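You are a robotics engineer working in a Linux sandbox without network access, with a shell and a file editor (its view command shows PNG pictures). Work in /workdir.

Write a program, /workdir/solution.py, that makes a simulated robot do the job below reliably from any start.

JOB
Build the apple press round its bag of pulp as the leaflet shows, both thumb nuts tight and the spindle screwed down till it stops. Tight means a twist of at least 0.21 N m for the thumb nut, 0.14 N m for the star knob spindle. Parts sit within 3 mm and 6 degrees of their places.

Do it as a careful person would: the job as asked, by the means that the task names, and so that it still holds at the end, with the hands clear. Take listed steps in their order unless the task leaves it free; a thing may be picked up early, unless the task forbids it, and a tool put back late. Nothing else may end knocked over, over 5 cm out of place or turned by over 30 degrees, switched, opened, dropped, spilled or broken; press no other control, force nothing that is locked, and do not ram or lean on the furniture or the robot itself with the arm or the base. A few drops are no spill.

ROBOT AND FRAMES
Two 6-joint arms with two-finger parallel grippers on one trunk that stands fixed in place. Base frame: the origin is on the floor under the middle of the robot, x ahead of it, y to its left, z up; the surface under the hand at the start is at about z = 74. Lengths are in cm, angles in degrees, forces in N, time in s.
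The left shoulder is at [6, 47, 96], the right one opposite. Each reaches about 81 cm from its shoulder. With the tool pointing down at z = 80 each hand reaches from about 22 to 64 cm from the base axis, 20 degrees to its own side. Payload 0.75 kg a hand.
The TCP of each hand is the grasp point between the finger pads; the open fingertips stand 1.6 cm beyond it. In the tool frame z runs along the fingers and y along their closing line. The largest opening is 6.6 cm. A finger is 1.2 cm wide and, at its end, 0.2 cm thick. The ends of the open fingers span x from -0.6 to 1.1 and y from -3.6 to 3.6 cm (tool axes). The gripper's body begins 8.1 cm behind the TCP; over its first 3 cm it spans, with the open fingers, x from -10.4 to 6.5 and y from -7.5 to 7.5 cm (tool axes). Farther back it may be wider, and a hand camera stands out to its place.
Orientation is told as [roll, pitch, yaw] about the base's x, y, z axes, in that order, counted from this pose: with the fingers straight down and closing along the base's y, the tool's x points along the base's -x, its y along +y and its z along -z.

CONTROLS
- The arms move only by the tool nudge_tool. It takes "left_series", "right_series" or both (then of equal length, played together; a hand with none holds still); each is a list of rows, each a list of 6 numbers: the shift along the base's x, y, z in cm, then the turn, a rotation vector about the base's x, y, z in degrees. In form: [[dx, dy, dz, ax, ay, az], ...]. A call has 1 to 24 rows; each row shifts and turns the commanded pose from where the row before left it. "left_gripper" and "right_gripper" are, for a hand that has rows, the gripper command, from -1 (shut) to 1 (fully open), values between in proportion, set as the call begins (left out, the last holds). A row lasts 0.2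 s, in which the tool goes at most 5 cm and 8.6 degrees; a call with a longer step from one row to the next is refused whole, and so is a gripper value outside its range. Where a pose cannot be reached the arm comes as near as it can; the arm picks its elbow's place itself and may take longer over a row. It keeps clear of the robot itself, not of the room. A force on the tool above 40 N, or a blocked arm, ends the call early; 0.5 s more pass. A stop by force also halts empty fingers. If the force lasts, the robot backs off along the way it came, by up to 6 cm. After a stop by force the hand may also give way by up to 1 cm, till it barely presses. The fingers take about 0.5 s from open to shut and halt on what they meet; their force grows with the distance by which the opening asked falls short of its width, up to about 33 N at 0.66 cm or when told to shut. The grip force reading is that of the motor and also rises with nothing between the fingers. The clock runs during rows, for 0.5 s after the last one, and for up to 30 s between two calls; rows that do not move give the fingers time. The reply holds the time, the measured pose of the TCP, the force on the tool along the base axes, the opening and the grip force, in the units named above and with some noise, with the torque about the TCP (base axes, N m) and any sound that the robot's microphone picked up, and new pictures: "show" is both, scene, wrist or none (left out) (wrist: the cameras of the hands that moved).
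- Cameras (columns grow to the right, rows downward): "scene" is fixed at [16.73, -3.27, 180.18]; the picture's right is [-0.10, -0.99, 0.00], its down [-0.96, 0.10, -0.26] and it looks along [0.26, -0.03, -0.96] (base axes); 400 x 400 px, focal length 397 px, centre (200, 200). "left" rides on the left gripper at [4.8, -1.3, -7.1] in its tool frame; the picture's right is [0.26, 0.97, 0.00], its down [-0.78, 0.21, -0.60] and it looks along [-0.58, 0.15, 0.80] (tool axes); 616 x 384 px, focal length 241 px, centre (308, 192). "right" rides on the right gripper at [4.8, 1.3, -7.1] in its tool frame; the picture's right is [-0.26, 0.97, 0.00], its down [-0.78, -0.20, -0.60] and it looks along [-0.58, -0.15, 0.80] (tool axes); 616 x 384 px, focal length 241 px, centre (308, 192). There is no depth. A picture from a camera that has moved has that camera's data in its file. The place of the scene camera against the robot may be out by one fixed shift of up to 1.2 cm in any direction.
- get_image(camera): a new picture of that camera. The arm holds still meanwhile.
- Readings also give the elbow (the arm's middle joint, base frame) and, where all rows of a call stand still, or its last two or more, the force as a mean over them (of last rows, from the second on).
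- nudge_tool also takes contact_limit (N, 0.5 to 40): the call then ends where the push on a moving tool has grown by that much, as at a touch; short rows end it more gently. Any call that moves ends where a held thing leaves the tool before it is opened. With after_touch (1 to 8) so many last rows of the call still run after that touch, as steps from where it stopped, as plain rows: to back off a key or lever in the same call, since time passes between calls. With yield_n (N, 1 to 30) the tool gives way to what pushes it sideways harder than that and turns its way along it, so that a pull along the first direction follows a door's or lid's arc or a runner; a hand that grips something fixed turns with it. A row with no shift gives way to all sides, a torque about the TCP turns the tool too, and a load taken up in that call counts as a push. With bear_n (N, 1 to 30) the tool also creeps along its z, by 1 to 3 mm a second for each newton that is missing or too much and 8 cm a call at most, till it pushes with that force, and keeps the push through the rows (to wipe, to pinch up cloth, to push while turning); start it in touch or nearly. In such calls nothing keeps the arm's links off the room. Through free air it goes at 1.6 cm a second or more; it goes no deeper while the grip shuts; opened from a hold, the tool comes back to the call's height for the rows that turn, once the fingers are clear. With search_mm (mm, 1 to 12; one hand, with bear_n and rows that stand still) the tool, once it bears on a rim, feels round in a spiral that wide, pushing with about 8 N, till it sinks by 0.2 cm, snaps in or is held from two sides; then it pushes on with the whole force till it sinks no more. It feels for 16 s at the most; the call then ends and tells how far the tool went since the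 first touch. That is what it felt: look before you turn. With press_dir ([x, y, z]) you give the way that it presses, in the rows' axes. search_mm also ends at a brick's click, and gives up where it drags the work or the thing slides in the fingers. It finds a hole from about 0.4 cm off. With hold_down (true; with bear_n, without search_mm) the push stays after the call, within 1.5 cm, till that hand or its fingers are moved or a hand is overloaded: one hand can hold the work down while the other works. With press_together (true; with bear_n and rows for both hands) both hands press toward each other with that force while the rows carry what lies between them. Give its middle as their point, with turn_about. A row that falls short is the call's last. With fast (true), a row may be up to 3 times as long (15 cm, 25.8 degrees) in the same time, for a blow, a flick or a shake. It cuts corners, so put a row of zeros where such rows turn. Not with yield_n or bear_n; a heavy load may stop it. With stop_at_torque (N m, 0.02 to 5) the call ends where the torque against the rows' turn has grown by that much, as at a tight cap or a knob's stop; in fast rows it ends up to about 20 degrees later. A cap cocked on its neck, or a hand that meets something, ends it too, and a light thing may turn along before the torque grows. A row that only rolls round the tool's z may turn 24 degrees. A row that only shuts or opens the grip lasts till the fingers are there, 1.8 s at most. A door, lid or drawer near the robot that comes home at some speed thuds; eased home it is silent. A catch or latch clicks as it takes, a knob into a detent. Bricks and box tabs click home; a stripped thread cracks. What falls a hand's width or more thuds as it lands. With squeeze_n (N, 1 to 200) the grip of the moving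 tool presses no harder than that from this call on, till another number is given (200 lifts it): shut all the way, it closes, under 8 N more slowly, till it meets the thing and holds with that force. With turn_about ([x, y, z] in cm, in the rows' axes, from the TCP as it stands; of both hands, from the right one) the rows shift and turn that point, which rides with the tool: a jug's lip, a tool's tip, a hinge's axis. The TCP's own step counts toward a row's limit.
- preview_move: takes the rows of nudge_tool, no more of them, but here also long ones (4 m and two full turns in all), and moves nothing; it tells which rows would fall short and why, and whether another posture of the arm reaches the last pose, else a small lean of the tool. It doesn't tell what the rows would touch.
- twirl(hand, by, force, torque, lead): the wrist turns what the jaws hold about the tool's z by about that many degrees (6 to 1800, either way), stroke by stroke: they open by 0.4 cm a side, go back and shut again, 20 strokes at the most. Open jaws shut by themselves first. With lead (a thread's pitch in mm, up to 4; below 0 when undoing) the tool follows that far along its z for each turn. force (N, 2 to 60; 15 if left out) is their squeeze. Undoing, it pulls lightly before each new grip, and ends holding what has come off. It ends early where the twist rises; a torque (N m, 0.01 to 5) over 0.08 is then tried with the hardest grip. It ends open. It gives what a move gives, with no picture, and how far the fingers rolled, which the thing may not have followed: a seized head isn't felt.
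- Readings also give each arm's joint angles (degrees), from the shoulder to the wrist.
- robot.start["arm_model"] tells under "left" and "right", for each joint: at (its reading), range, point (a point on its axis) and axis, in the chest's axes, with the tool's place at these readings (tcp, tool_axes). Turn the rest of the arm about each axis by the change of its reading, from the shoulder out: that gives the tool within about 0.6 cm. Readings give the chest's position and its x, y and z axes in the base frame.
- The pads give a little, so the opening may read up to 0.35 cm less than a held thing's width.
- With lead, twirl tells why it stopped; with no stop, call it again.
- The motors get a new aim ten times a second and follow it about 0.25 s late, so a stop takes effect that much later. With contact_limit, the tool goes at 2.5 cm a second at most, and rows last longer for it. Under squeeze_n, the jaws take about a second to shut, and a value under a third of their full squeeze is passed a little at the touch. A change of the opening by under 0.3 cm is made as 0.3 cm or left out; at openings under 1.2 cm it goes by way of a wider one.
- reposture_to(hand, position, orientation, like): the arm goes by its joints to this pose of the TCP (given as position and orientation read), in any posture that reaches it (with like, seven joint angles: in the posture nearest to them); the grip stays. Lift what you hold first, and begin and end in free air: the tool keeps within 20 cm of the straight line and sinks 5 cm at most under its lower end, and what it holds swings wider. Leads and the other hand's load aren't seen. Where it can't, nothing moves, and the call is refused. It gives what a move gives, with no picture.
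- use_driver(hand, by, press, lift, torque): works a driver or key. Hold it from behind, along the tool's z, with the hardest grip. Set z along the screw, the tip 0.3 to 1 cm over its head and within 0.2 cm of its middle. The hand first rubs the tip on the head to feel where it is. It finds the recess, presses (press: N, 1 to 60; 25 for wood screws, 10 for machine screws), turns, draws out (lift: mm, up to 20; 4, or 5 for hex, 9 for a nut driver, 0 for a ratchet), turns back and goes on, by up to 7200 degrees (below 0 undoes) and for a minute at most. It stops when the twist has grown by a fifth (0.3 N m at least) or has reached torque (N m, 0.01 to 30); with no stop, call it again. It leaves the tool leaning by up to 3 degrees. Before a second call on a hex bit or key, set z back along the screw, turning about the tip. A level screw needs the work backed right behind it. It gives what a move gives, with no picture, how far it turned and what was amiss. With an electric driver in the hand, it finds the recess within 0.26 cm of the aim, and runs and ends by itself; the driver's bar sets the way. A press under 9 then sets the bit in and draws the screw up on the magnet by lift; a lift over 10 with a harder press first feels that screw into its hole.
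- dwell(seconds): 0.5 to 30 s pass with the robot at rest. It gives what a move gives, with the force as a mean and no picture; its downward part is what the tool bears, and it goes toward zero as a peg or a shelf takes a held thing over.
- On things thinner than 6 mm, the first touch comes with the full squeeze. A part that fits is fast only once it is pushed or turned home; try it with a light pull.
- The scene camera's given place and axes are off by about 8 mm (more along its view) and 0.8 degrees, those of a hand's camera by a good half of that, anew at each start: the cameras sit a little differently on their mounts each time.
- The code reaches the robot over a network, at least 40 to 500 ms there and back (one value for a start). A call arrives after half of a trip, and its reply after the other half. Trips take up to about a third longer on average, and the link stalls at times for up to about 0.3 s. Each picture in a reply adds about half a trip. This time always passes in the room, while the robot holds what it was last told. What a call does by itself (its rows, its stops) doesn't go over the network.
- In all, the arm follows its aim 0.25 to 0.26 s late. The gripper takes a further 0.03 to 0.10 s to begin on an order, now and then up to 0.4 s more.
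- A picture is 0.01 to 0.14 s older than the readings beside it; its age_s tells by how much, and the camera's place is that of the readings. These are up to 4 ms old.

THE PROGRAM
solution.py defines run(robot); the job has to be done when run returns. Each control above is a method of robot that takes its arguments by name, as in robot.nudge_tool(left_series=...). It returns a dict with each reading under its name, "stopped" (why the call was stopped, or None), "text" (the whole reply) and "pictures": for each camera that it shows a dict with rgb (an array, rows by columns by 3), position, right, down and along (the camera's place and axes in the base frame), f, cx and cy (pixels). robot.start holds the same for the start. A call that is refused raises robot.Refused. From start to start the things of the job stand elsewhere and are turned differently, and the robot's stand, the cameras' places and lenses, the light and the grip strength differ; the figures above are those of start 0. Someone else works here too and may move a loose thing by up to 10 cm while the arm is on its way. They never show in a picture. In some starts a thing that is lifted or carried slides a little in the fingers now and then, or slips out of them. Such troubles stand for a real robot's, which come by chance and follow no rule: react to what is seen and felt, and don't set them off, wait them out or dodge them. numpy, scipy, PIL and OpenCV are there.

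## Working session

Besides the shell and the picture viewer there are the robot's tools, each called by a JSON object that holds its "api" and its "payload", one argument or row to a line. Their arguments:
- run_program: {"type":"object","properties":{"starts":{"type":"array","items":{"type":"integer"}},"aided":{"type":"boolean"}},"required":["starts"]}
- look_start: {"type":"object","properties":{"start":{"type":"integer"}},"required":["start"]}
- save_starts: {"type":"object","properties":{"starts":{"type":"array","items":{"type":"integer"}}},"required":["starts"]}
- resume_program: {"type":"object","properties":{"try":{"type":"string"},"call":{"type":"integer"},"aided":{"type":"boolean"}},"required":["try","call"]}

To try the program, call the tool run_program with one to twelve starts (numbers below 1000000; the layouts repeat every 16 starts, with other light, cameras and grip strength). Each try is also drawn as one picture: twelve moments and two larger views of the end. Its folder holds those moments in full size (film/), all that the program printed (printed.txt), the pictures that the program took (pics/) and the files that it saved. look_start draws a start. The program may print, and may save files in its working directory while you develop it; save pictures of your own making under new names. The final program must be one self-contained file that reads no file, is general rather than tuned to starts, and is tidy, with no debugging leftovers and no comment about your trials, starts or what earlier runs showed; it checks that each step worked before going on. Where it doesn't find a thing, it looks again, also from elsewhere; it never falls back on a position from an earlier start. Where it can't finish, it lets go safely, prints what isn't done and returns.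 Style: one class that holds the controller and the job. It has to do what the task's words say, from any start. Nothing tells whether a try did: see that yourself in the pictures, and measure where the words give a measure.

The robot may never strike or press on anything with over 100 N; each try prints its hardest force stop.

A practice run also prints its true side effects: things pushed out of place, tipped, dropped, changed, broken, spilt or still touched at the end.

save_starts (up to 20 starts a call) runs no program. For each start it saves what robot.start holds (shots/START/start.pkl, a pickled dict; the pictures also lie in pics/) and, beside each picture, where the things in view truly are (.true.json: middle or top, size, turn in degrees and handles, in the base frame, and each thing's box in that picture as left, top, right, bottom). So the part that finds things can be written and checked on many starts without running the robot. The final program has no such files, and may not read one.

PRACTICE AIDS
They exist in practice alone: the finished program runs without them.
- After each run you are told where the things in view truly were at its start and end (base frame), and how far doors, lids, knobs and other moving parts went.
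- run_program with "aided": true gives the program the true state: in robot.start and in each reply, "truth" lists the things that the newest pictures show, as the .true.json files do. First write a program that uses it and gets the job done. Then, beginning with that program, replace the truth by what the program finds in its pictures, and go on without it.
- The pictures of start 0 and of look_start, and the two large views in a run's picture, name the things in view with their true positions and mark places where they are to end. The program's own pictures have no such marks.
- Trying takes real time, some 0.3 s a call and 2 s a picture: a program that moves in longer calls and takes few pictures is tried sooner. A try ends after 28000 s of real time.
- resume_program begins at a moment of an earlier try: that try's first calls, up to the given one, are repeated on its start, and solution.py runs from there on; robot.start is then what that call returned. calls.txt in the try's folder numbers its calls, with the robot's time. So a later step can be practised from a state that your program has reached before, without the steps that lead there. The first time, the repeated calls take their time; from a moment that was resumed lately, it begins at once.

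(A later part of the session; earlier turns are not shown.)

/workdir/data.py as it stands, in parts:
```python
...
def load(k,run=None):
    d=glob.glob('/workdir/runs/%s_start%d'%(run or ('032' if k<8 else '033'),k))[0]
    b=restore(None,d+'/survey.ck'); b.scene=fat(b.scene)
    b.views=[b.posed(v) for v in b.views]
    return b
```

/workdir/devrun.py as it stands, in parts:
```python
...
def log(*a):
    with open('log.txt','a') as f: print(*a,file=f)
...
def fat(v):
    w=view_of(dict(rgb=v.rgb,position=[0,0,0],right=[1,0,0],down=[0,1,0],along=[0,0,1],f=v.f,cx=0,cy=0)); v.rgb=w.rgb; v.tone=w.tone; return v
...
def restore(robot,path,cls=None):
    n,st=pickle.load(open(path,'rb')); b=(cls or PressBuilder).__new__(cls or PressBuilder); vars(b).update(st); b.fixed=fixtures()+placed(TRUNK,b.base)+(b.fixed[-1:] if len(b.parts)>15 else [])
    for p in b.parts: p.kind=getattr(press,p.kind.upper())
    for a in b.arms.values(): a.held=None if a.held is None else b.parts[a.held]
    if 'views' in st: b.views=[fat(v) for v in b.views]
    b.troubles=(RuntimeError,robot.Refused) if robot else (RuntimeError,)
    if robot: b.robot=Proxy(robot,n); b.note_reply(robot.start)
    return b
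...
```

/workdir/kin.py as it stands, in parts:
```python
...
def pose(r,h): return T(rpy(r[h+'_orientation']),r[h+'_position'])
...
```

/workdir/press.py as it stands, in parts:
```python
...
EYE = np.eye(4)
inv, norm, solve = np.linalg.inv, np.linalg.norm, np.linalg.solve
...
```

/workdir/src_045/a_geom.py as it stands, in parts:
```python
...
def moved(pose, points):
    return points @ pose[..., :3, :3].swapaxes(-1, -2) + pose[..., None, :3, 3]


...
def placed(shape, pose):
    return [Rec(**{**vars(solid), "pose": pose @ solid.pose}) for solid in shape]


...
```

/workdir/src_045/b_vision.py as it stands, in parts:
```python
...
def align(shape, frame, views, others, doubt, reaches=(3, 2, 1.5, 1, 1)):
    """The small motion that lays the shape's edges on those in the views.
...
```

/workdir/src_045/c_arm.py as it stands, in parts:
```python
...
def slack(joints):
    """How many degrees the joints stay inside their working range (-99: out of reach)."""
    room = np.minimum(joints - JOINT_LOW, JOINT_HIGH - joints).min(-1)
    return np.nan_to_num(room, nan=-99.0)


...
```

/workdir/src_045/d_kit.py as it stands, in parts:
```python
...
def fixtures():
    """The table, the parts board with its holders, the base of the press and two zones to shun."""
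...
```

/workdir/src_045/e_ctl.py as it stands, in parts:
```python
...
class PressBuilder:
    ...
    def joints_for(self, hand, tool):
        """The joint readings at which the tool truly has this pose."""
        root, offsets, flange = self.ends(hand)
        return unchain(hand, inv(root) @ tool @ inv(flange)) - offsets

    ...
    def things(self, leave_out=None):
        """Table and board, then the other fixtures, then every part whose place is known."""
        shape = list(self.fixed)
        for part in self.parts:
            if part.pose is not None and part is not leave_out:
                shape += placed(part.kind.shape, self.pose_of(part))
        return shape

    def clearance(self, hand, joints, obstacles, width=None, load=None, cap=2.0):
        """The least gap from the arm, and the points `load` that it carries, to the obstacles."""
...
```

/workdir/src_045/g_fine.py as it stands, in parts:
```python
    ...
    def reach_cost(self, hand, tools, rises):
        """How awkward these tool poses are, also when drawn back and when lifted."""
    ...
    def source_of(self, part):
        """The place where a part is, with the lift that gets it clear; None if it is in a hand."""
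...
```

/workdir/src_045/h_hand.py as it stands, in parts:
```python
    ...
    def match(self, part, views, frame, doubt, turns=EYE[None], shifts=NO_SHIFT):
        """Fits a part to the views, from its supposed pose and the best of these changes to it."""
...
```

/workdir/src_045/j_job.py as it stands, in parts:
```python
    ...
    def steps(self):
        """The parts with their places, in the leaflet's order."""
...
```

```bash
cd /workdir; export OMP_NUM_THREADS=1 OPENBLAS_NUM_THREADS=1; cat > t41.py <<'EOF'
from t23 import *
import glob
b=restore(None,'runs/045_start54/step12.ck'); part,target=list(b.steps())[13]
D=pickle.load(open(sorted(glob.glob('runs/045_start54/s/*.pkl'))[-1],'rb')); print(D['kind'],D['pose'].round(2)); part.pose=D['pose']
src=b.source_of(part); print(src.entry, moved(part.pose,SLEEVE.skin)[:,2].min())
ob=b.things(part)
for h in SLEEVE.holds:
    tools=part.pose@SLEEVE.turns@h.pose; c=b.reach_cost('left',tools,src.rise); ok=np.flatnonzero(np.isfinite(c))
    J=b.joints_for('left',tools)
    g=[b.clearance('left',J[k],ob,h.width+SPARE,cap=1)[0] for k in ok]
    print(h.width,int(np.degrees(np.arctan2(h.pose[0,2],-h.pose[2,2]))),(slack(J)>1).sum(),len(ok),np.round(max(g),2) if g else '',end=' | ')
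EOF
python t41.py
```

```text
sleeve [[ -0.29  -0.96   0.   -16.34]
 [ -0.04   0.02   1.    38.94]
 [ -0.96   0.29  -0.05   0.25]
 [  0.     0.     0.     1.  ]]
1.5 -0.790830106786105
1.76 -108 25 0  | 1.76 -102 22 0  | 1.76 -95 19 0  | 1.76 -89 18 0  | 1.76 -84 20 0  | 1.76 -77 20 0  | 1.76 -72 23 0  | 1.76 -66 25 0  | 1.76 -59 29 0  | 1.76 -53 28 0  | 1.76 -48 27 0  | 1.76 -42 26 0  | 1.76 -35 26 0  | 1.76 -30 26 0  | 1.76 -24 28 0  | 1.76 -17 27 0  | 1.76 -12 29 0  | 1.76 -6 36 0  | 1.76 0 43 0  | 1.76 6 45 0  | 1.76 11 36 0  | 1.76 18 32 0  | 1.76 24 32 0  | 1.76 29 30 0  | 1.76 36 30 0  | 1.76 42 30 0  | 1.76 48 30 0  | 1.76 54 30 0  | 1.76 60 31 0  | 1.76 66 28 0  | 1.76 72 27 0  | 1.76 78 24 0  | 1.76 83 20 0  | 1.76 90 18 0  | 1.76 96 19 0  | 1.76 102 20 0  | 1.76 108 23 0  | 3.59 -90 8 0  | 3.59 -89 8 0  | 3.59 63 9 0  | 3.59 89 9 0  | 3.59 90 8 0  | 
```

```bash
cd /workdir; ./lf 045 49 "STEP 10" 62 130; ./lf 045 48 "STEP 18" 200 130 | grep -v "^stroke\|^Z\|^  !" | head -60
```

```text
STEP 10 hoop
review 0.76 242 [ 0.01 -0.01 -0.03]
review 0.73 253 [ 0.04  0.01 -0.05]
review 0.76 179 [-0.03 -0.06 -0.05]
review 0.66 226 [ 0.08 -0.02 -0.01]
review 0.82 142 [-0.04  0.04 -0.02]
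review 0.75 221 [ 0.03 -0.01 -0.01]
review 0.83 183 [-0.02 -0.03 -0.04]
review 0.78 164 [ 0.01 -0.04 -0.03]
review 0.83 133 [-0.    0.06 -0.03]
review 0.78 113 [-0.02  0.02 -0.03]
MOVE hoop right w1.82 h1.97 t24 cost 3.1 drop 0.00 [ -9.3 -21.6   0.7]->[ 0.   0.  10.6]
part [-0.1   0.12  0.01  0.48  0.13 -0.  ] 0.72 56
shut 1.68 1.82 [-0.16 -0.02  0.03]
lift [ 0.17  0.07 -0.08] 1.68 [-0.4 -1.3 -5.2]
watch 3.378312366301575 77 [ -6.85 -21.62 -10.52] 0.32671219268344814
grip [-0.14 -0.03 -0.32 -1.63  6.75 -0.16] 0.77 232
enter [0. 0. 0.] [0. 0. 0.] [-0.    0.02 -0.34] [-7.9 -8.1  2.4]
  push [-0.05 -0.01 -0.35] [-3.5 -6.1  5.5]
enter [-0.03 -0.01  0.  ] [0. 0. 0.] [ 0.02  0.01 -0.07] [-2.1 -3.7  0.6]
grip [-0.04 -0.01  0.08 -0.42 -0.1   0.15] 0.76 221
seat [0.08 0.16 0.72] (0, 0, 0) [1.3 1.5 4.5]
grip [ 0.01  0.01 -0.03  0.01  0.1  -0.06] 0.79 215
seat [0.01 0.08 0.24] [0. 0. 0.] [-0.3 -1.1  2. ]
grip [-0.   -0.    0.   -0.11  0.03  0.  ] 0.75 215
seat [ 0.03  0.   -0.08] [0. 0. 0.] [-4.5 -5.8  3. ]
part [ 0.1   0.02 -0.09  0.04 -0.18  0.  ] 0.8 239
CHECKPOINT step10 566 cpu 98 clock 966.8
STEP 11 bag
MOVE bag right w2.35 h8.12 t36 cost 3.2 drop 0.00 [-11.2 -36.    0.9]->[0.  0.  3.5]
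part [-0.09  0.02 -0.    0.54  0.65  0.01] 0.64 72
shut 2.3 2.35 [-0.03  0.01  0.01]
lift [ 0.05 -0.01  0.02] 2.3 [-0.1  0.  -7.1]
watch 2.24680204056852 0 [ -6.88 -22.27  -9.77] 0.047128512753131076
grip [-0.15 -0.13 -0.07 -0.19  0.96  0.14] 0.5 120
enter [0. 0. 0.] [0. 0. 0.] [ 0.03  0.02 -0.47] [ 1.8  1.1 -0.1]
  push [0.03 0.02 0.05] [ 1.4  1.6 -0.1]
grip [ 0.12  0.11  0.17  0.72 -1.16 -0.5 ] 0.59 67
seat [0.13 0.05 0.74] (0, 0, 0) [0.9 1.7 0.2]
grip [ 0.03  0.02 -0.04  0.66  0.35 -0.47] 0.56 59
seat [-0.18 -0.17  0.09] [0. 0. 0.] [-3.8 -5.2 -1.8]
grip [ 0.01 -0.01  0.   -0.05  0.47  0.05] 0.52 65
grip [ 0.01 -0.01  0.   -0.05  0.47  0.05] 0.52 65
seat [0.12 0.25 0.56] [0.13 0.12 0.  ] [-1.3 -1.5  1.6]
grip [-0.   -0.01 -0.01  0.54 -0.21 -0.4 ] 0.53 62
seat [0.01 0.15 0.35] [ 0.04 -0.06  0.  ] [-2.5 -4.3 -0.9]
grip [-0.01 -0.01  0.02  0.35  0.23 -0.26] 0.5 63
grip [-0.01 -0.01  0.02  0.35  0.23 -0.26] 0.5 63
seat [0.11 0.11 0.26] [ 0.04 -0.16  0.  ] [ 2.1  2.5 -0.4]
watch 3.0424413619668482 167 [  4.96 -22.13 -10.52] 0.3309905058453295
grip [-0.05 -0.01 -0.3  -0.46 -2.17  0.36] 0.5 120
enter [0. 0. 0.] [0. 0. 0.] [-0.09 -0.04 -0.24] [0.3 0.8 0.4]
grip [-0.03  0.03  0.27 -0.31 -4.01  0.22] 0.52 63
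grip [-0.03  0.03  0.27 -0.31 -4.01  0.22] 0.52 63
seat [0.74 0.37 0.5 ] (0, 0, 0) [1.8 1.2 1. ]
grip [ 0.07  0.01  0.11  0.35 -4.66 -0.21] 0.54 58
seat [ 0.59  0.13 -0.01] [0. 0. 0.] [-1.1 -2.2  0.8]
grip [-0.05 -0.02 -0.05 -0.59  0.51  0.29] 0.59 63
seat [-0.17  0.12  0.36] [-0.21 -0.09  0.  ] [3.9 1.4 0. ]
grip [ 0.01  0.01 -0.01  0.01  0.03 -0.01] 0.64 60
seat [-0.14  0.07 -0.04] [-0.09 -0.17  0.  ] [5.  9.1 5.1]
part [-0.03 -0.01 -0.03  0.07 -1.74  0.  ] 0.66 93
STEP 18 spindle
identify spindle True True w 0.91 s 0.57 c 0.63 231 2 [  1.36 -38.12   3.07] [-1.    0.03  0.02]
MOVE spindle right w4.90 h7.47 t48 cost 3.1 drop 0.00 [  5.  -38.2   3. ]->[ 0.   0.  14.8]
part [ 0.03  0.02  0.01  0.01 -0.    0.27] 0.51 100
shut 4.26 4.9 [-0.08  0.05  0.07]
lift [-0.03  0.07 -0.25] 4.26 [ 3.6 -0.5 -6. ]
watch 2.445486572902687 201 [  5.5  -13.82 -14.82] -0.07298098335047341
grip [-0.08 -0.18  0.04 -0.19  1.36  0.19] 0.57 163
enter [0. 0. 0.] [0. 0. 0.] [ 0.02  0.02 -0.33] [0.3 1.  2.4]
  push [0.02 0.02 0.  ] [1.5 1.1 2. ]
grip [ 0.   -0.02  0.01 -0.05 -0.35  0.09] 0.51 142
seat [-0.   -0.02  0.27] (0, 0, 0) [1.3 1.6 3.2]
grip [-0.03 -0.   -0.02  0.11  0.32 -0.13] 0.55 136
seat [0.03 0.01 0.03] [0. 0. 0.] [-0.5 -1.7  4.4]
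part [ 0.06  0.01 -0.    0.21 -0.56  0.  ] 0.51 148
ARC right 126 66 18.00000000035271
part [-0.    0.01 -0.01  0.01  0.06  0.  ] 0.39 59
part [-0.    0.   -0.07  0.09 -0.07  0.  ] 0.29 55
part [-0.01 -0.01  0.02  0.14 -0.42  0.  ] 0.32 55
part [ 0.    0.    0.11 -0.05 -0.09 -0.  ] 0.35 55
part [-0.01 -0.    0.02  0.07 -0.32 -0.  ] 0.33 55
watch 3.2582037510996016 122 [ -3.2  -22.45 -10.52] 0.068726868242152
part [ 0.   -0.03  0.02  0.06 -0.31  0.  ] 0.41 103
TIGHT [ 0.06  0.01 13.2 ] False
TROUBLE the spindle isn't seen to be down
identify spindle True True w 1.01 s 0.68 c 0.50 196 2 [ 0.03 -0.   16.95] [-0. -0.  1.]
ARC right 126 66 18.00000000035271
part [ 0.   -0.01 -0.07  0.27  0.08  0.  ] 0.38 56
watch 3.246000790225866 122 [ -3.2  -22.45 -10.52] 0.04089794860308011
part [ 0.02 -0.04  0.02  0.02 -0.19 -0.  ] 0.42 102
TIGHT [ 0.04  0.02 13.22] False
TROUBLE the spindle isn't seen to be down
identify spindle True True w 0.97 s 0.64 c 0.49 192 2 [ 0.02 -0.02 16.95] [-0.   -0.01  1.  ]
ARC right 126 66 18.00000000035271
part [-0.01 -0.01  0.58  0.1  -0.21 -0.  ] 0.37 56
watch 3.2373419801908083 306 [ 15.97 -12.53  -5.4 ] 0.32866665015069885
part [-0.01 -0.09 -0.05 -0.55  0.    0.  ] 0.53 115
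TIGHT [ 0.01 -0.07 13.18] True
CHECKPOINT step18 1880 cpu 176 clock 3061.0
END calls 1885 wall 2251 cpu 176
```

```bash
cd /workdir; export OMP_NUM_THREADS=1 OPENBLAS_NUM_THREADS=1; cat t31.py; python - <<'EOF'
import json,glob
f=sorted(glob.glob('/workdir/shots/*/pics/*scene*.true.json'))[0]; T=json.load(open(f)); T=T['things'] if isinstance(T,dict) else T
print(f,[t['name'] for t in T]); print(T[0])
EOF
ls runs/045_start57 runs/045_start57/film
```

```text
"""t31.py RUN_START : plate position in all stored views after it was placed"""
from devrun import *
import glob,re
d='runs/'+sys.argv[1]; L=open(d+'/log.txt').read().split('\n'); on=False
for i,l in enumerate(L):
    if l.startswith('CHECKPOINT step12'): on=True
    if on and l.startswith('STEP'): print(l)
    m=re.match(r'  \[s(\d+) call (\d+)',l)
    if on and m:
        D=pickle.load(open(d+'/s/%03d.pkl'%int(m[1]),'rb')); views=[fat(v) for v in D['views']]
        others=fixtures()+[s for s in D['others'] if not (s.kind=='drum' and s.radii[0] in (4.28,1.99))]+placed(getattr(press,D['kind'].upper()).shape,D['pose'])
        pose=shift(z=9.3)
        st=search(PLATE.shape,[pose],grid(span(1,.1),span(1,.1),[0]),views,others,1,2)
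        fs=[]
        for s in st+[pose]:
            f=align(placed(PLATE.shape,s),s,views,others,[.2,.2,.1,2,2,.1],(2,1.5,1,1,1)); f.pose=f.change@s; fs.append(f)
        f=max(fs,key=lambda f:f.share)
        if f.count>25: print('  s',m[1],'call',m[2],(f.pose@PLATE.middle)[:3,3].round(2),f.pose[:2,2].round(2),round(f.share,2),f.count,L[i-1][:5])
/workdir/shots/0/pics/000_scene.true.json ['stave', 'stave', 'stave', 'stave', 'stave', 'stave', 'stave', 'stave', 'stave', 'stave', 'steel hoop', 'apple pulp bag', 'pressing plate', 'cross beam', 'black sleeve', 'black sleeve']
{'name': 'stave', 'centre': [56.5, 26.0, 79.1], 'size': [2.4, 1.0, 8.5], 'yaw': -90.0, 'tilt': 0, 'foot_top_z': [74.9, 83.4], 'box': [79, 161, 96, 174]}
runs/045_start57:
calls.txt
film
film.png
log.txt
pics
printed.txt
rec.pkl
s
solution.py
step0.ck
step1.ck
step10.ck
step11.ck
step12.ck
step13.ck
step14.ck
step15.ck
step16.ck
step17.ck
step18.ck
step2.ck
step3.ck
step4.ck
step5.ck
step6.ck
step7.ck
step8.ck
step9.ck
stock.ck

runs/045_start57/film:
00_0s.png
01_50s.png
02_147s.png
03_265s.png
04_411s.png
05_625s.png
06_951s.png
07_1177s.png
08_1454s.png
09_1788s.png
10_2314s.png
11_2827s.png
```

```bash
cd /workdir; export OMP_NUM_THREADS=1 OPENBLAS_NUM_THREADS=1; cat > t42.py <<'EOF'
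"""base against board, in stored views over time"""
from devrun import *
import glob,re
F=fixtures(); board=[s for s in F if (lambda c: abs(c[1])>13 or s is F[2])(moved(s.pose,s.edges[:,:3]).mean(0) if len(s.edges) else np.array([0,99,0]))]
base=[s for s in F if len(s.edges) and not any(s is o for o in board)]
for run in sys.argv[1:]:
    d='runs/'+run; L=open(d+'/log.txt').read().split('\n'); acc=[]; row=[]
    for l in L:
        if l.startswith('CHECKPOINT') and acc and l.split()[1] in('step2','step5','step9','step12','step15','step16','step17','step18'):
            W=sum(a[0] for a in acc); m=np.linalg.solve(W,sum(a[0]@a[1] for a in acc)); row.append('%s %+.2f %+.2f %+.1f|'%(l.split()[1][4:],m[0],m[1],m[5])); acc=[]
        m=re.match(r'  \[s(\d+) call (\d+)',l)
        if m:
            D=pickle.load(open(d+'/s/%03d.pkl'%int(m[1]),'rb')); ot=D['others']+placed(getattr(press,D['kind'].upper()).shape,D['pose'])
            for v in D['views']:
                v=fat(v); f1=align(board,EYE,[v],ot+base,[.3,.3,.02,.05,.05,.5],(2,1.5,1,1)); f2=align(base,EYE,[v],ot+board,[.3,.3,.02,.05,.05,.5],(2,1.5,1,1))
                if f1.count>40 and f2.count>40:
                    E=np.diag([1e-1]*6); W=inv(inv(f1.firmness+E)+inv(f2.firmness+E)+np.diag([.03**2]*3+[.1**2]*3)); acc.append((W+1e-6*np.eye(6),f2.six-f1.six))
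    print(run,*row)
EOF
python t42.py 045_start57 045_start62 & python t42.py 045_start49 045_start56; wait
```

```text
045_start49 2 +0.01 -0.00 +0.0| 5 -0.01 -0.02 +0.1| 9 +0.01 -0.03 +0.2| 12 -0.01 +0.02 +0.0| 15 -0.02 -0.01 -0.1| 16 -0.00 +0.01 -0.1| 17 -0.04 +0.03 +0.3| 18 +0.13 -0.17 -0.1|
045_start56 2 +0.03 +0.00 -0.0| 5 -0.01 -0.00 +0.0| 9 -0.01 +0.00 -0.0| 12 -0.08 +0.24 +0.2| 15 +0.01 +0.01 -0.0| 16 +0.00 -0.01 -0.1| 17 +0.01 -0.10 -0.2| 18 +0.03 +0.01 +0.0|
045_start57 2 -0.01 -0.01 +0.1| 5 +0.01 -0.01 +0.1| 9 -0.00 +0.00 +0.0| 12 +0.00 -0.02 +0.0| 15 -0.02 -0.02 +0.0| 16 -0.00 -0.01 +0.0| 17 -0.02 -0.05 -0.0| 18 +0.06 -0.00 +0.3|
045_start62 2 +0.00 -0.01 +0.0| 5 +0.00 -0.00 +0.1| 9 -0.02 -0.00 +0.1| 12 -0.00 -0.00 +0.0| 15 -0.01 -0.02 -0.0| 16 -0.04 +0.04 -0.0| 17 -0.01 +0.00 -0.2|
```

```bash
cd /workdir && ls && cat build.sh && wc -l src/*.py && ls runs | tail -5
```

```text
__pycache__
ba.py
build.sh
cal2.pkl
cal3.pkl
cal5.pkl
cal5.py
cal6.py
close.pkl
crop.py
data.py
dev.py
dev_solution.py
devrun.py
dist.py
eng.py
exp1.py
exp2.py
final.py
kin.py
lf
lg
mem.txt
mont.py
o1.txt
o2.txt
old
pics
plot.py
press.py
press_old.py
rr.py
runs
shapefit.py
shots
show.py
solution.py
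src
src_035
src_040
src_044
src_045
st.py
start0
sv.py
t1.py
t10.py
t11.py
t12.py
t13.py
t14.py
t15.py
t16.py
t17.py
t18.py
t19.py
t2.py
t20.py
t21.py
t22.py
t23.py
t24.py
t25.py
t26.py
t27.py
t28.py
t29.py
t3.py
t30.py
t31.py
t32.py
t33.py
t34.py
t35.py
t36.py
t37.py
t38.py
t39.py
t4.py
t40.py
t41.py
t42.py
t5.py
t6.py
t7.py
t8.py
t9.py
v
v0.pkl
viz.py
#!/bin/bash
cd /workdir && cat src/[a-z]_*.py > press.py && grep -v "#dbg$" press.py > final.py && python - <<'E'
import ast,builtins,re
s=open('/workdir/final.py').read(); t=ast.parse(s)
for i,l in enumerate(s.split('\n')):
    if len(l)>100: print('long',i+1,len(l),l.strip()[:60])
words=re.findall(r'[A-Za-z_]\w*',s)
from collections import Counter; c=Counter(words)
for n in ast.walk(t):
    if isinstance(n,ast.FunctionDef):
        if c[n.name]<2 and n.name not in('__init__','run'): print('unused def',n.name)
        st={x.id for x in ast.walk(n) if isinstance(x,ast.Name) and isinstance(x.ctx,ast.Store)}|{a.arg for a in n.args.args}
        ld={x.id for x in ast.walk(n) if isinstance(x,ast.Name) and isinstance(x.ctx,ast.Load)}
        if st-ld-{'_','self'}: print('unused var',n.name,st-ld-{'_','self'})
stored={x.id for x in ast.walk(t) if isinstance(x,ast.Name) and isinstance(x.ctx,ast.Store)}|{x.name for x in ast.walk(t) if isinstance(x,(ast.FunctionDef,ast.ClassDef,ast.ExceptHandler))}|{x.arg for x in ast.walk(t) if isinstance(x,ast.arg)}|{(x.asname or x.name) for x in ast.walk(t) if isinstance(x,ast.alias)}
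loaded={x.id for x in ast.walk(t) if isinstance(x,ast.Name) and isinstance(x.ctx,ast.Load)}
print('undefined',loaded-stored-set(dir(builtins)),'unused',{x for x in stored-loaded if x and x.isupper()})
meths={x.name for x in ast.walk(t) if isinstance(x,ast.FunctionDef)}|{'robot','troubles','base','fixed','parts','arms'}
print('unknown attrs',set(re.findall(r'self\.(\w+)',s))-meths, len(s.split('\n')),'lines')
E
   296 src/a_geom.py
   157 src/b_vision.py
   105 src/c_arm.py
   182 src/d_kit.py
   453 src/e_ctl.py
   179 src/f_find.py
   167 src/g_fine.py
   222 src/h_hand.py
   103 src/i_screw.py
   141 src/j_job.py
  2005 total
045_start56
045_start57
045_start58
045_start60
045_start62
```

```bash
cd /workdir && cat src/a_geom.py src/b_vision.py
```

```text
"""Builds the apple press round its bag of pulp.

The hand cameras first calibrate both arms on the press and its parts board, then find the parts by
their colours and edges. Each part is fetched, measured in the fingers, seated under the eye of the
other hand and checked where it rests. The nuts and the spindle are turned till the twist is there.

Lengths are in cm and angles in degrees. Poses are 4 x 4 matrices in the press frame: its origin
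is on the table top under the middle of the press, z is up and the spout points along -x.
A step that goes wrong raises RuntimeError and is tried anew; LookupError ends the job.
"""
from itertools import islice, product
from types import SimpleNamespace as Rec

import cv2
import numpy as np
from scipy.spatial.distance import cdist
from scipy.spatial.transform import Rotation

X, Y, Z = 0, 1, 2
EYE = np.eye(4)
inv, norm, solve = np.linalg.inv, np.linalg.norm, np.linalg.solve


# ---------------------------------------------------------------- rigid motions

def spin(axis, degrees):
    """The turn about an axis. Like most helpers here, it also takes whole arrays."""
    angle, i, j = np.radians(degrees), (axis + 1) % 3, (axis + 2) % 3
    pose = np.zeros(np.shape(angle) + (4, 4)) + EYE
    pose[..., i, i] = pose[..., j, j] = np.cos(angle)
    pose[..., j, i], pose[..., i, j] = np.sin(angle), -np.sin(angle)
    return pose


def shift(x=0.0, y=0.0, z=0.0):
    pose = np.zeros(np.broadcast(x, y, z).shape + (4, 4)) + EYE
    pose[..., 0, 3], pose[..., 1, 3], pose[..., 2, 3] = x, y, z
    return pose


def motion(six):
    """The pose with this shift and rotation vector."""
    six = np.array(six, float)
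    pose = shift(six[..., 0], six[..., 1], six[..., 2])
    pose[..., :3, :3] = Rotation.from_rotvec(six[..., 3:], degrees=True).as_matrix()
    return pose


def six_of(pose):
    """The shift and the rotation vector of a pose."""
    turn = Rotation.from_matrix(pose[..., :3, :3]).as_rotvec(degrees=True)
    return np.concatenate([pose[..., :3, 3], turn], -1)


def step_between(start, end):
    """Shift and rotation vector from one pose to another, along the outer axes."""
    turn = six_of(end @ inv(start))[..., 3:]
    return np.concatenate([end[..., :3, 3] - start[..., :3, 3], turn], -1)


def stepped(pose, six):
    """The pose shifted, and turned about its own origin, along the outer axes."""
    out = motion(six) @ pose
    out[..., :3, 3] = pose[..., :3, 3] + np.asarray(six)[..., :3]
    return out


def moved(pose, points):
    return points @ pose[..., :3, :3].swapaxes(-1, -2) + pose[..., None, :3, 3]


def grid(*axes):
    """All combinations of these values, one in each row."""
    return np.stack(np.meshgrid(*axes, indexing="ij"), -1).reshape(-1, len(axes)).astype(float)


def span(half, step):
    """Evenly spaced values from -half to half, zero among them."""
    count = int(round(half / step))
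    return np.arange(-count, count + 1) * step


def unit(vectors):
    return vectors / (norm(vectors, axis=-1, keepdims=True) + 1e-12)


def angle_between(a, b):
    return np.degrees(np.arccos(np.clip((unit(a) * unit(b)).sum(-1), -1, 1)))


def pointing(heading, tilt):
    """Tool orientation: the fingers lean from straight down toward `heading`, camera below."""
    return spin(Z, heading) @ spin(Y, 180.0 - np.asarray(tilt))


# ---------------------------------------------------------------- solids
# A shape is a list of solids. The same solids give the edges that the cameras look for, hide
# what lies behind them and keep the arms clear.

def along(a, b, step):
    """Points on the line from a to b, and its direction at each."""
    a, b = np.array(a, float), np.array(b, float)
    count = max(1, int(norm(b - a) / step))
    part = (np.arange(count)[:, None] + 0.5) / count
    return np.hstack([a + (b - a) * part, np.tile(unit(b - a), (count, 1))])


def ring(radius, z, step):
    """Points on a circle about z, and its direction at each."""
    count = max(10, int(2 * np.pi * radius / step))
    angle = 2 * np.pi * (np.arange(count) + 0.5) / count
    cos, sin = np.cos(angle), np.sin(angle)
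    return np.c_[radius * cos, radius * sin, z + 0 * cos, -sin, cos, 0 * cos]


def moved_edges(pose, edges):
    return np.hstack([moved(pose, edges[:, :3]), edges[:, 3:] @ pose[:3, :3].T])


def wires(lines, step=0.5):
    """Edges without a body."""
    edges = np.vstack([along(a, b, step) for a, b in lines])
    return Rec(kind="wires", pose=EYE, edges=edges)


def rim(radius, z, y=0.0, step=0.4):
    """A round edge without a body."""
    return Rec(kind="wires", pose=shift(y=y), edges=ring(radius, z, step))


def slab(z0, low, z1, high=None, step=0.5):
    """A box or wedge with the sections (x0, x1, y0, y1) at z0 and z1. Step 0: no edges."""
    low = np.array(low, float)
    high = low if high is None else np.array(high, float)
    corners = np.array([[s[i], s[j], z] for s, z in ((low, z0), (high, z1))
                        for i, j in ((0, 2), (1, 2), (1, 3), (0, 3))])
    planes = np.zeros((6, 4))
    for k, lean in enumerate((high - low) / (z1 - z0)):
        planes[k, [k // 2, 2, 3]] = np.array([1, -lean, lean * z0 - low[k]]) / np.hypot(1, lean)
    planes[4:, 2:] = [[1, -z0], [1, -z1]]
    planes[::2] *= -1
    pairs = [pair for k in range(4) for pair in
             ((k, (k + 1) % 4), (k + 4, (k + 1) % 4 + 4), (k, k + 4))] if step else []
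    edges = [along(corners[a], corners[b], step) for a, b in pairs]
    middle = corners.mean(0)
    return Rec(kind="slab", pose=EYE, planes=planes, corners=corners, middle=middle, step=step,
               size=norm(corners - middle, axis=1).max(),
               edges=np.vstack(edges + [np.zeros((0, 6))]))


def box(dx, dy, z0, z1, x=0.0, y=0.0, step=0.5):
    return slab(z0, (x - dx / 2, x + dx / 2, y - dy / 2, y + dy / 2), z1, step=step)


def drum(radius, z0, z1, bore=0.0, top=None, ends=(0, 1), step=0.4):
    """A cylinder, tube or cone about z; `ends` tells which of its rims show as edges."""
    radii = (radius, radius if top is None else top)
    rims = [ring(r, (z0, z1)[end], step) for end in ends if step for r in (radii[end], bore) if r]
    corners = grid(*[(-max(radii), max(radii))] * 2, (z0, z1))
    return Rec(kind="drum", pose=EYE, radii=radii, bore=bore, z0=z0, z1=z1, corners=corners,
               middle=corners.mean(0), size=np.hypot(max(radii), (z1 - z0) / 2), step=step,
               smooth=False, edges=np.vstack(rims + [np.zeros((0, 6))]))


def lathe(profile, step=0.5):
    """A smooth body of revolution from (radius, z) pairs; only its contour shows as an edge."""
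    shape = [drum(r0, z0, z1, top=r1, ends=(0,), step=step)
             for (r0, z0), (r1, z1) in zip(profile, profile[1:])]
    for solid in shape:
        solid.smooth = True
    return shape


def placed(shape, pose):
    return [Rec(**{**vars(solid), "pose": pose @ solid.pose}) for solid in shape]


def skin(shape, step):
    """Points all over the surface of a shape."""
    def spread(length):
        return np.linspace(0, 1, int(np.ceil(length / step)) + 1)

    out = []
    for solid in shape:
        if solid.kind == "slab":
            c = solid.corners
            u, v, w = grid(*[spread(max(norm(c[k] - c[0]), norm(c[6] - c[m])))
                             for k, m in ((1, 7), (3, 5), (4, 2))]).T[..., None]
            outer = ((u % 1 == 0) | (v % 1 == 0) | (w % 1 == 0))[:, 0]
            low, high = [a + (b - a) * u + (d - a) * v for a, b, _, d in (c[:4], c[4:])]
            out.append(moved(solid.pose, (low + (high - low) * w)[outer]))
        elif solid.kind == "drum":
            for part in spread(solid.z1 - solid.z0):
                outer = np.interp(part, (0, 1), solid.radii)
                inner = solid.bore if part % 1 == 0 else outer
                for radius in inner + (outer - inner) * spread(outer - inner):
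                    points = ring(radius, solid.z0 + part * (solid.z1 - solid.z0), step)[:, :3]
                    out.append(moved(solid.pose, points))
    return np.vstack(out)


def distance(shape, points, cap):
    """How far each point is from the shape (negative inside), up to `cap`."""
    out = np.full(len(points), float(cap))
    low, high = points.min(0) - cap, points.max(0) + cap
    columns = points.T.copy()
    for solid in shape:
        if solid.kind == "wires":
            continue
        corners = moved(solid.pose, solid.corners)
        first, last = corners.min(0), corners.max(0)
        if (first > high).any() or (last < low).any():
            continue
        near = np.flatnonzero((columns[Z] < last[Z] + cap) & (abs(
            columns[Y] - (first[Y] + last[Y]) / 2) < (last[Y] - first[Y]) / 2 + cap))
        near = near[(columns[X, near] > first[X] - cap) & (columns[X, near] < last[X] + cap)]
        if not len(near):
            continue
        local = (points[near] - solid.pose[:3, 3]) @ solid.pose[:3, :3]
        if solid.kind == "slab":
            over = solid.planes[:, :3] @ local.T + solid.planes[:, 3:]
            over = np.maximum(over[::2], over[1::2])
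        else:
            radial, z = np.hypot(local[:, 0], local[:, 1]), local[:, 2]
            side = radial - np.interp(z, (solid.z0, solid.z1), solid.radii)
            side = np.maximum(side, solid.bore - radial) if solid.bore else side
            over = np.array([side, np.maximum(solid.z0 - z, z - solid.z1)])
        gap = norm(np.maximum(over, 0), axis=0) + np.minimum(over.max(0), 0)
        out[near] = np.minimum(out[near], gap)
    return out


def hidden(shape, eye, points, shrink=0.04):
    """Which points the shape hides from the eye."""
    out = np.zeros(len(points), bool)
    solids = [solid for solid in shape if solid.kind != "wires"]
    if not solids or not len(points):
        return out
    rays = points - eye
    middles = np.array([s.pose[:3, :3] @ s.middle + s.pose[:3, 3] for s in solids]) - eye
    sizes = np.array([s.size for s in solids])[:, None]
    ahead = middles @ unit(rays).T
    close = ((middles ** 2).sum(1)[:, None] - ahead ** 2 < sizes ** 2) & (
        ahead - sizes < norm(rays, axis=1))
    for k in np.flatnonzero(close.any(1)):
        solid, which = solids[k], np.flatnonzero(close[k] & ~out)
        start = (eye - solid.pose[:3, 3]) @ solid.pose[:3, :3]
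        out[which] = crosses(solid, start, rays[which] @ solid.pose[:3, :3], shrink)
    return out


def crosses(solid, start, rays, shrink):
    """Whether the stretches from `start` to `start + rays` pass through the solid."""
    with np.errstate(all="ignore"):
        if solid.kind == "slab":
            rate = solid.planes[:, :3] @ rays.T
            at = -(solid.planes[:, :3] @ start + solid.planes[:, 3] + shrink)[:, None] / rate
            enter, leave = np.where(rate < 0, at, 0).max(0), np.where(rate >= 0, at, 1).min(0)
            return enter < leave.clip(None, 1)

        def within(radius):
            a, b = (rays[:, :2] ** 2).sum(1), rays[:, :2] @ start[:2]
            root = np.sqrt(b * b - a * (start[:2] @ start[:2] - radius ** 2))
            return (-b - root) / a, (-b + root) / a

        caps = (np.array([[solid.z0 + shrink], [solid.z1 - shrink]]) - start[2]) / rays[:, 2]
        enter, leave = within(min(solid.radii) - shrink)
        enter = np.maximum(enter, caps.min(0)).clip(0, None)
        leave = np.minimum(leave, caps.max(0)).clip(None, 1)
        if not solid.bore:
            return enter < leave
        first, last = within(solid.bore + shrink)
        return (enter < leave) & ~((first < enter) & (leave < last))


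def outline(shape, eye):
    """Points and directions of all edges of a shape, with the flanks of round solids."""
    out, faced = [], None
    for solid in shape:
        edges = [solid.edges]
        if solid.kind == "drum" and solid.step:
            x, y, z = (eye - solid.pose[:3, 3]) @ solid.pose[:3, :3]
            (r0, r1), z0, z1 = solid.radii, solid.z0, solid.z1
            level = r0 + (r1 - r0) * (z - z0) / (z1 - z0)
            if solid.smooth:
                facing = solid.edges[:, :2] @ (x, y) / r0
                below = np.full(len(facing), z < z0) if faced is None else facing > faced
                edges, faced = [solid.edges[below != (facing > level)]], level
            cos = level / (np.hypot(x, y) + 1e-9)
            for side in (-1, 1) if abs(cos) < 1 else ():
                angle = np.arctan2(y, x) + side * np.arccos(cos)
                u, v = np.cos(angle), np.sin(angle)
                edges.append(along((r0 * u, r0 * v, z0), (r1 * u, r1 * v, z1), solid.step))
        out.append(moved_edges(solid.pose, np.vstack(edges)))
    return np.vstack(out)


# ---------------------------------------------------------------- pictures

def view_of(picture):
    """A picture with its camera's pose (as read, in the base frame)."""
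    pose = shift(*picture["position"])
    u, _, v = np.linalg.svd(np.c_[picture["right"], picture["down"], picture["along"]])
    pose[:3, :3] = u @ v
    rgb = np.array(picture["rgb"], np.uint8)
    tone = 16 * np.sqrt(cv2.GaussianBlur(rgb.astype(np.float32), (0, 0), 0.6) + 4)
    return Rec(rgb=rgb, tone=tone, pose=pose, f=picture["f"], robot=[], maps={},
               centre=np.array([picture["cx"], picture["cy"]]) - 0.5)


def project(view, points):
    local = (points - view.pose[:3, 3]) @ view.pose[:3, :3]
    return local[..., :2] / local[..., 2:].clip(1e-3, None) * view.f + view.centre


def in_frame(view, pixels, margin=3):
    size = np.array(view.rgb.shape[1::-1])
    return ((pixels > margin) & (pixels < size - 1 - margin)).all(-1)


def sample(image, pixels):
    """The image's values at a 2-D array of pixel places."""
    return cv2.remap(image, pixels.astype(np.float32), None, cv2.INTER_LINEAR,
                     borderMode=cv2.BORDER_REPLICATE)


def tint_at(view, points):
    """Brightness, red over green and green over blue, as logarithms, at a 2-D array of points."""
    logs = np.log(sample(view.rgb, project(view, points)) + 8.0)
    return logs @ [[1 / 3, 1, 0], [1 / 3, -1, 1], [1 / 3, 0, -1]]


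def likeness(kind, tints, ground):
    """How likely these tints show this sort of part and not the ground, in light or in shade."""
    own = np.exp(-0.5 * (((tints - kind.tint[0]) / kind.tint[1]) ** 2).sum(-1))
    bare = np.exp(-0.5 * (((tints - ground + (0.1, 0, 0)) / (0.22, 0.05, 0.06)) ** 2).sum(-1))
    return own / (own + 3 * bare + 0.1)


def in_sight(view, points, others):
    """Which points the view shows, clear of the other things and of the robot."""
    eye = view.pose[:3, 3]
    seen = in_frame(view, project(view, points))
    seen[seen] = ~hidden(view.robot, eye, points[seen], -0.06)
    seen[seen] = ~hidden(others, eye, points[seen])
    return seen


def seen_edges(view, shape, others):
    """The edges of a shape that the view shows, but for those seen end on."""
    edges = outline(shape, view.pose[:3, 3])
    edges = edges[in_sight(view, edges[:, :3], shape + others)]
    return edges[angle_between(edges[:, 3:], edges[:, :3] - view.pose[:3, 3]) % 172 > 8]


def edge_normals(view, edges):
    """The pixels of these edge points, and the normals of the edges there."""
    pixels = project(view, edges[:, :3])
    tangent = unit(project(view, edges[:, :3] + 0.01 * edges[:, 3:]) - pixels)
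    return pixels, tangent[:, ::-1] * (-1, 1)


def nearest_edge(view, pixels, normals, reach):
    """Offset (px) along each normal to the likeliest edge in the picture, and its contrast."""
    offsets = span(2.5 * reach + 1.5, 0.5)
    line = pixels[:, None] + offsets[:, None] * normals[:, None]
    aside = 1.2 * normals[:, None, ::-1] * (1, -1)
    colour = sum(sample(view.tone, line + k * aside) for k in (-1, 0, 1)) / 3
    slope = norm(colour[:, 2:] - colour[:, :-2], axis=2)
    before, here, after = slope[:, :-2], slope[:, 1:-1], slope[:, 2:]
    offsets = offsets[2:-2] + 0.25 * (before - after) / np.minimum(before - 2 * here + after, -1e-6)
    contrast = np.where((here > before) & (here >= after) & (here > 3), here, 0)
    offsets = np.where(contrast > 0, offsets, 0)
    best = (np.sqrt(contrast) * np.exp(-0.35 * (offsets / reach) ** 2)).argmax(1)
    return offsets[np.arange(len(best)), best], contrast[np.arange(len(best)), best]


def align(shape, frame, views, others, doubt, reaches=(3, 2, 1.5, 1, 1)):
    """The small motion that lays the shape's edges on those in the views.

    `doubt` is how far the shape may be off, along and about the axes of `frame`. The result
    also tells the share of edges that were met and how firmly the pictures fix the motion.
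    """
    prior = np.diag(1.0 / np.square(doubt))
    six, start, sets = np.zeros(6), EYE, []
    for k, reach in enumerate([*reaches, reaches[-1]]):
        now = frame @ motion(six)
        if k in (0, len(reaches) - 2):
            start = now
            sets = [seen_edges(v, placed(shape, now @ inv(frame)), others) for v in views]
        carry = now @ inv(start)
        firmness, pull, met = np.zeros((6, 6)), np.zeros(6), [np.zeros(0)]
        for view, edges in zip(views, sets):
            if not len(edges):
                continue
            edges = moved_edges(carry, edges)
            pixels, normals = edge_normals(view, edges)
            offset, contrast = nearest_edge(view, pixels, normals, reach)
            depth = (edges[:, :3] - view.pose[:3, 3]) @ view.pose[:3, 2]
            inward = -(normals * (pixels - view.centre)).sum(1)
            rate = np.c_[view.f * normals, inward] / depth[:, None] @ view.pose[:3, :3].T
            lever = np.cross(edges[:, :3] - now[:3, 3], rate) * np.pi / 180
            rows = np.hstack([rate @ now[:3, :3], lever @ now[:3, :3]])
            weight = np.clip(contrast / 15, 0, 1) / (1 + (offset / (0.6 * reach)) ** 2) / reach
            firmness += rows.T @ (rows * weight[:, None])
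            pull += rows.T @ (weight * offset)
            met.append(np.clip(contrast / 8, 0, 1) * np.exp(-0.5 * (offset / 0.8) ** 2))
        if k < len(reaches):
            six = six_of(motion(six) @ motion(solve(firmness + prior, pull - prior @ six)))
    met = np.concatenate(met)
    return Rec(change=now @ inv(frame), six=six, firmness=firmness, count=len(met),
               share=met.sum() / (len(met) + 5))


def edge_maps(view, blur):
    """How strong an edge runs near each pixel, for eight directions of its normal."""
    if blur not in view.maps:
        smooth = cv2.GaussianBlur(view.tone, (0, 0), 0.7)
        dx, dy = [cv2.Sobel(smooth, -1, *order, scale=1 / 8) for order in ((1, 0), (0, 1))]
        xx, xy, yy = (dx * dx).sum(2), (dx * dy).sum(2), (dy * dy).sum(2)
        lead, strength = np.arctan2(2 * xy, xx - yy), np.sqrt(xx + yy)
        strength = np.clip((strength - 2) / 8, 0, 1)
        maps = []
        for k in range(8):
            one = strength * np.clip(np.cos(lead - k * np.pi / 4), 0, 1) ** 4
            one = cv2.GaussianBlur(one.astype(np.float32), (0, 0), blur)
            maps.append(np.pad(one - cv2.blur(one, (12 * blur + 1,) * 2), 1))
        view.maps = {blur: np.round(127 * np.array(maps)).astype(np.int8)}
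    return view.maps[blur]


def search(shape, poses, shifts, views, others, blur=1, keep=3, most=150):
    """The best few of these poses, each tried with all these shifts, by the edges in the views."""
    found = []
    for pose in poses:
        score, count = np.zeros(len(shifts)), 20
        for view in views:
            edges = seen_edges(view, placed(shape, pose), others)
            edges = edges[::len(edges) // most + 1]
            normals = edge_normals(view, edges)[1]
            way = np.round(np.arctan2(normals[:, 1], normals[:, 0]) * 8 / np.pi).astype(int) % 8
            maps = edge_maps(view, blur)
            pixels = project(view, edges[:, :3] + shifts[:, None]) + 1.5
            column = pixels[..., 0].clip(0, maps.shape[2] - 1).astype(int)
            row = pixels[..., 1].clip(0, maps.shape[1] - 1).astype(int)
            score += maps[way, row, column].sum(1, dtype=float)
            count += len(edges)
        for _ in range(2):
            best = score.argmax()
            found.append((score[best] / count, shift(*shifts[best]) @ pose))
            score[norm(shifts - shifts[best], axis=1) < 0.6] = -np.inf
    return [pose for _, pose in sorted(found, key=lambda pair: -pair[0])[:keep]]
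```

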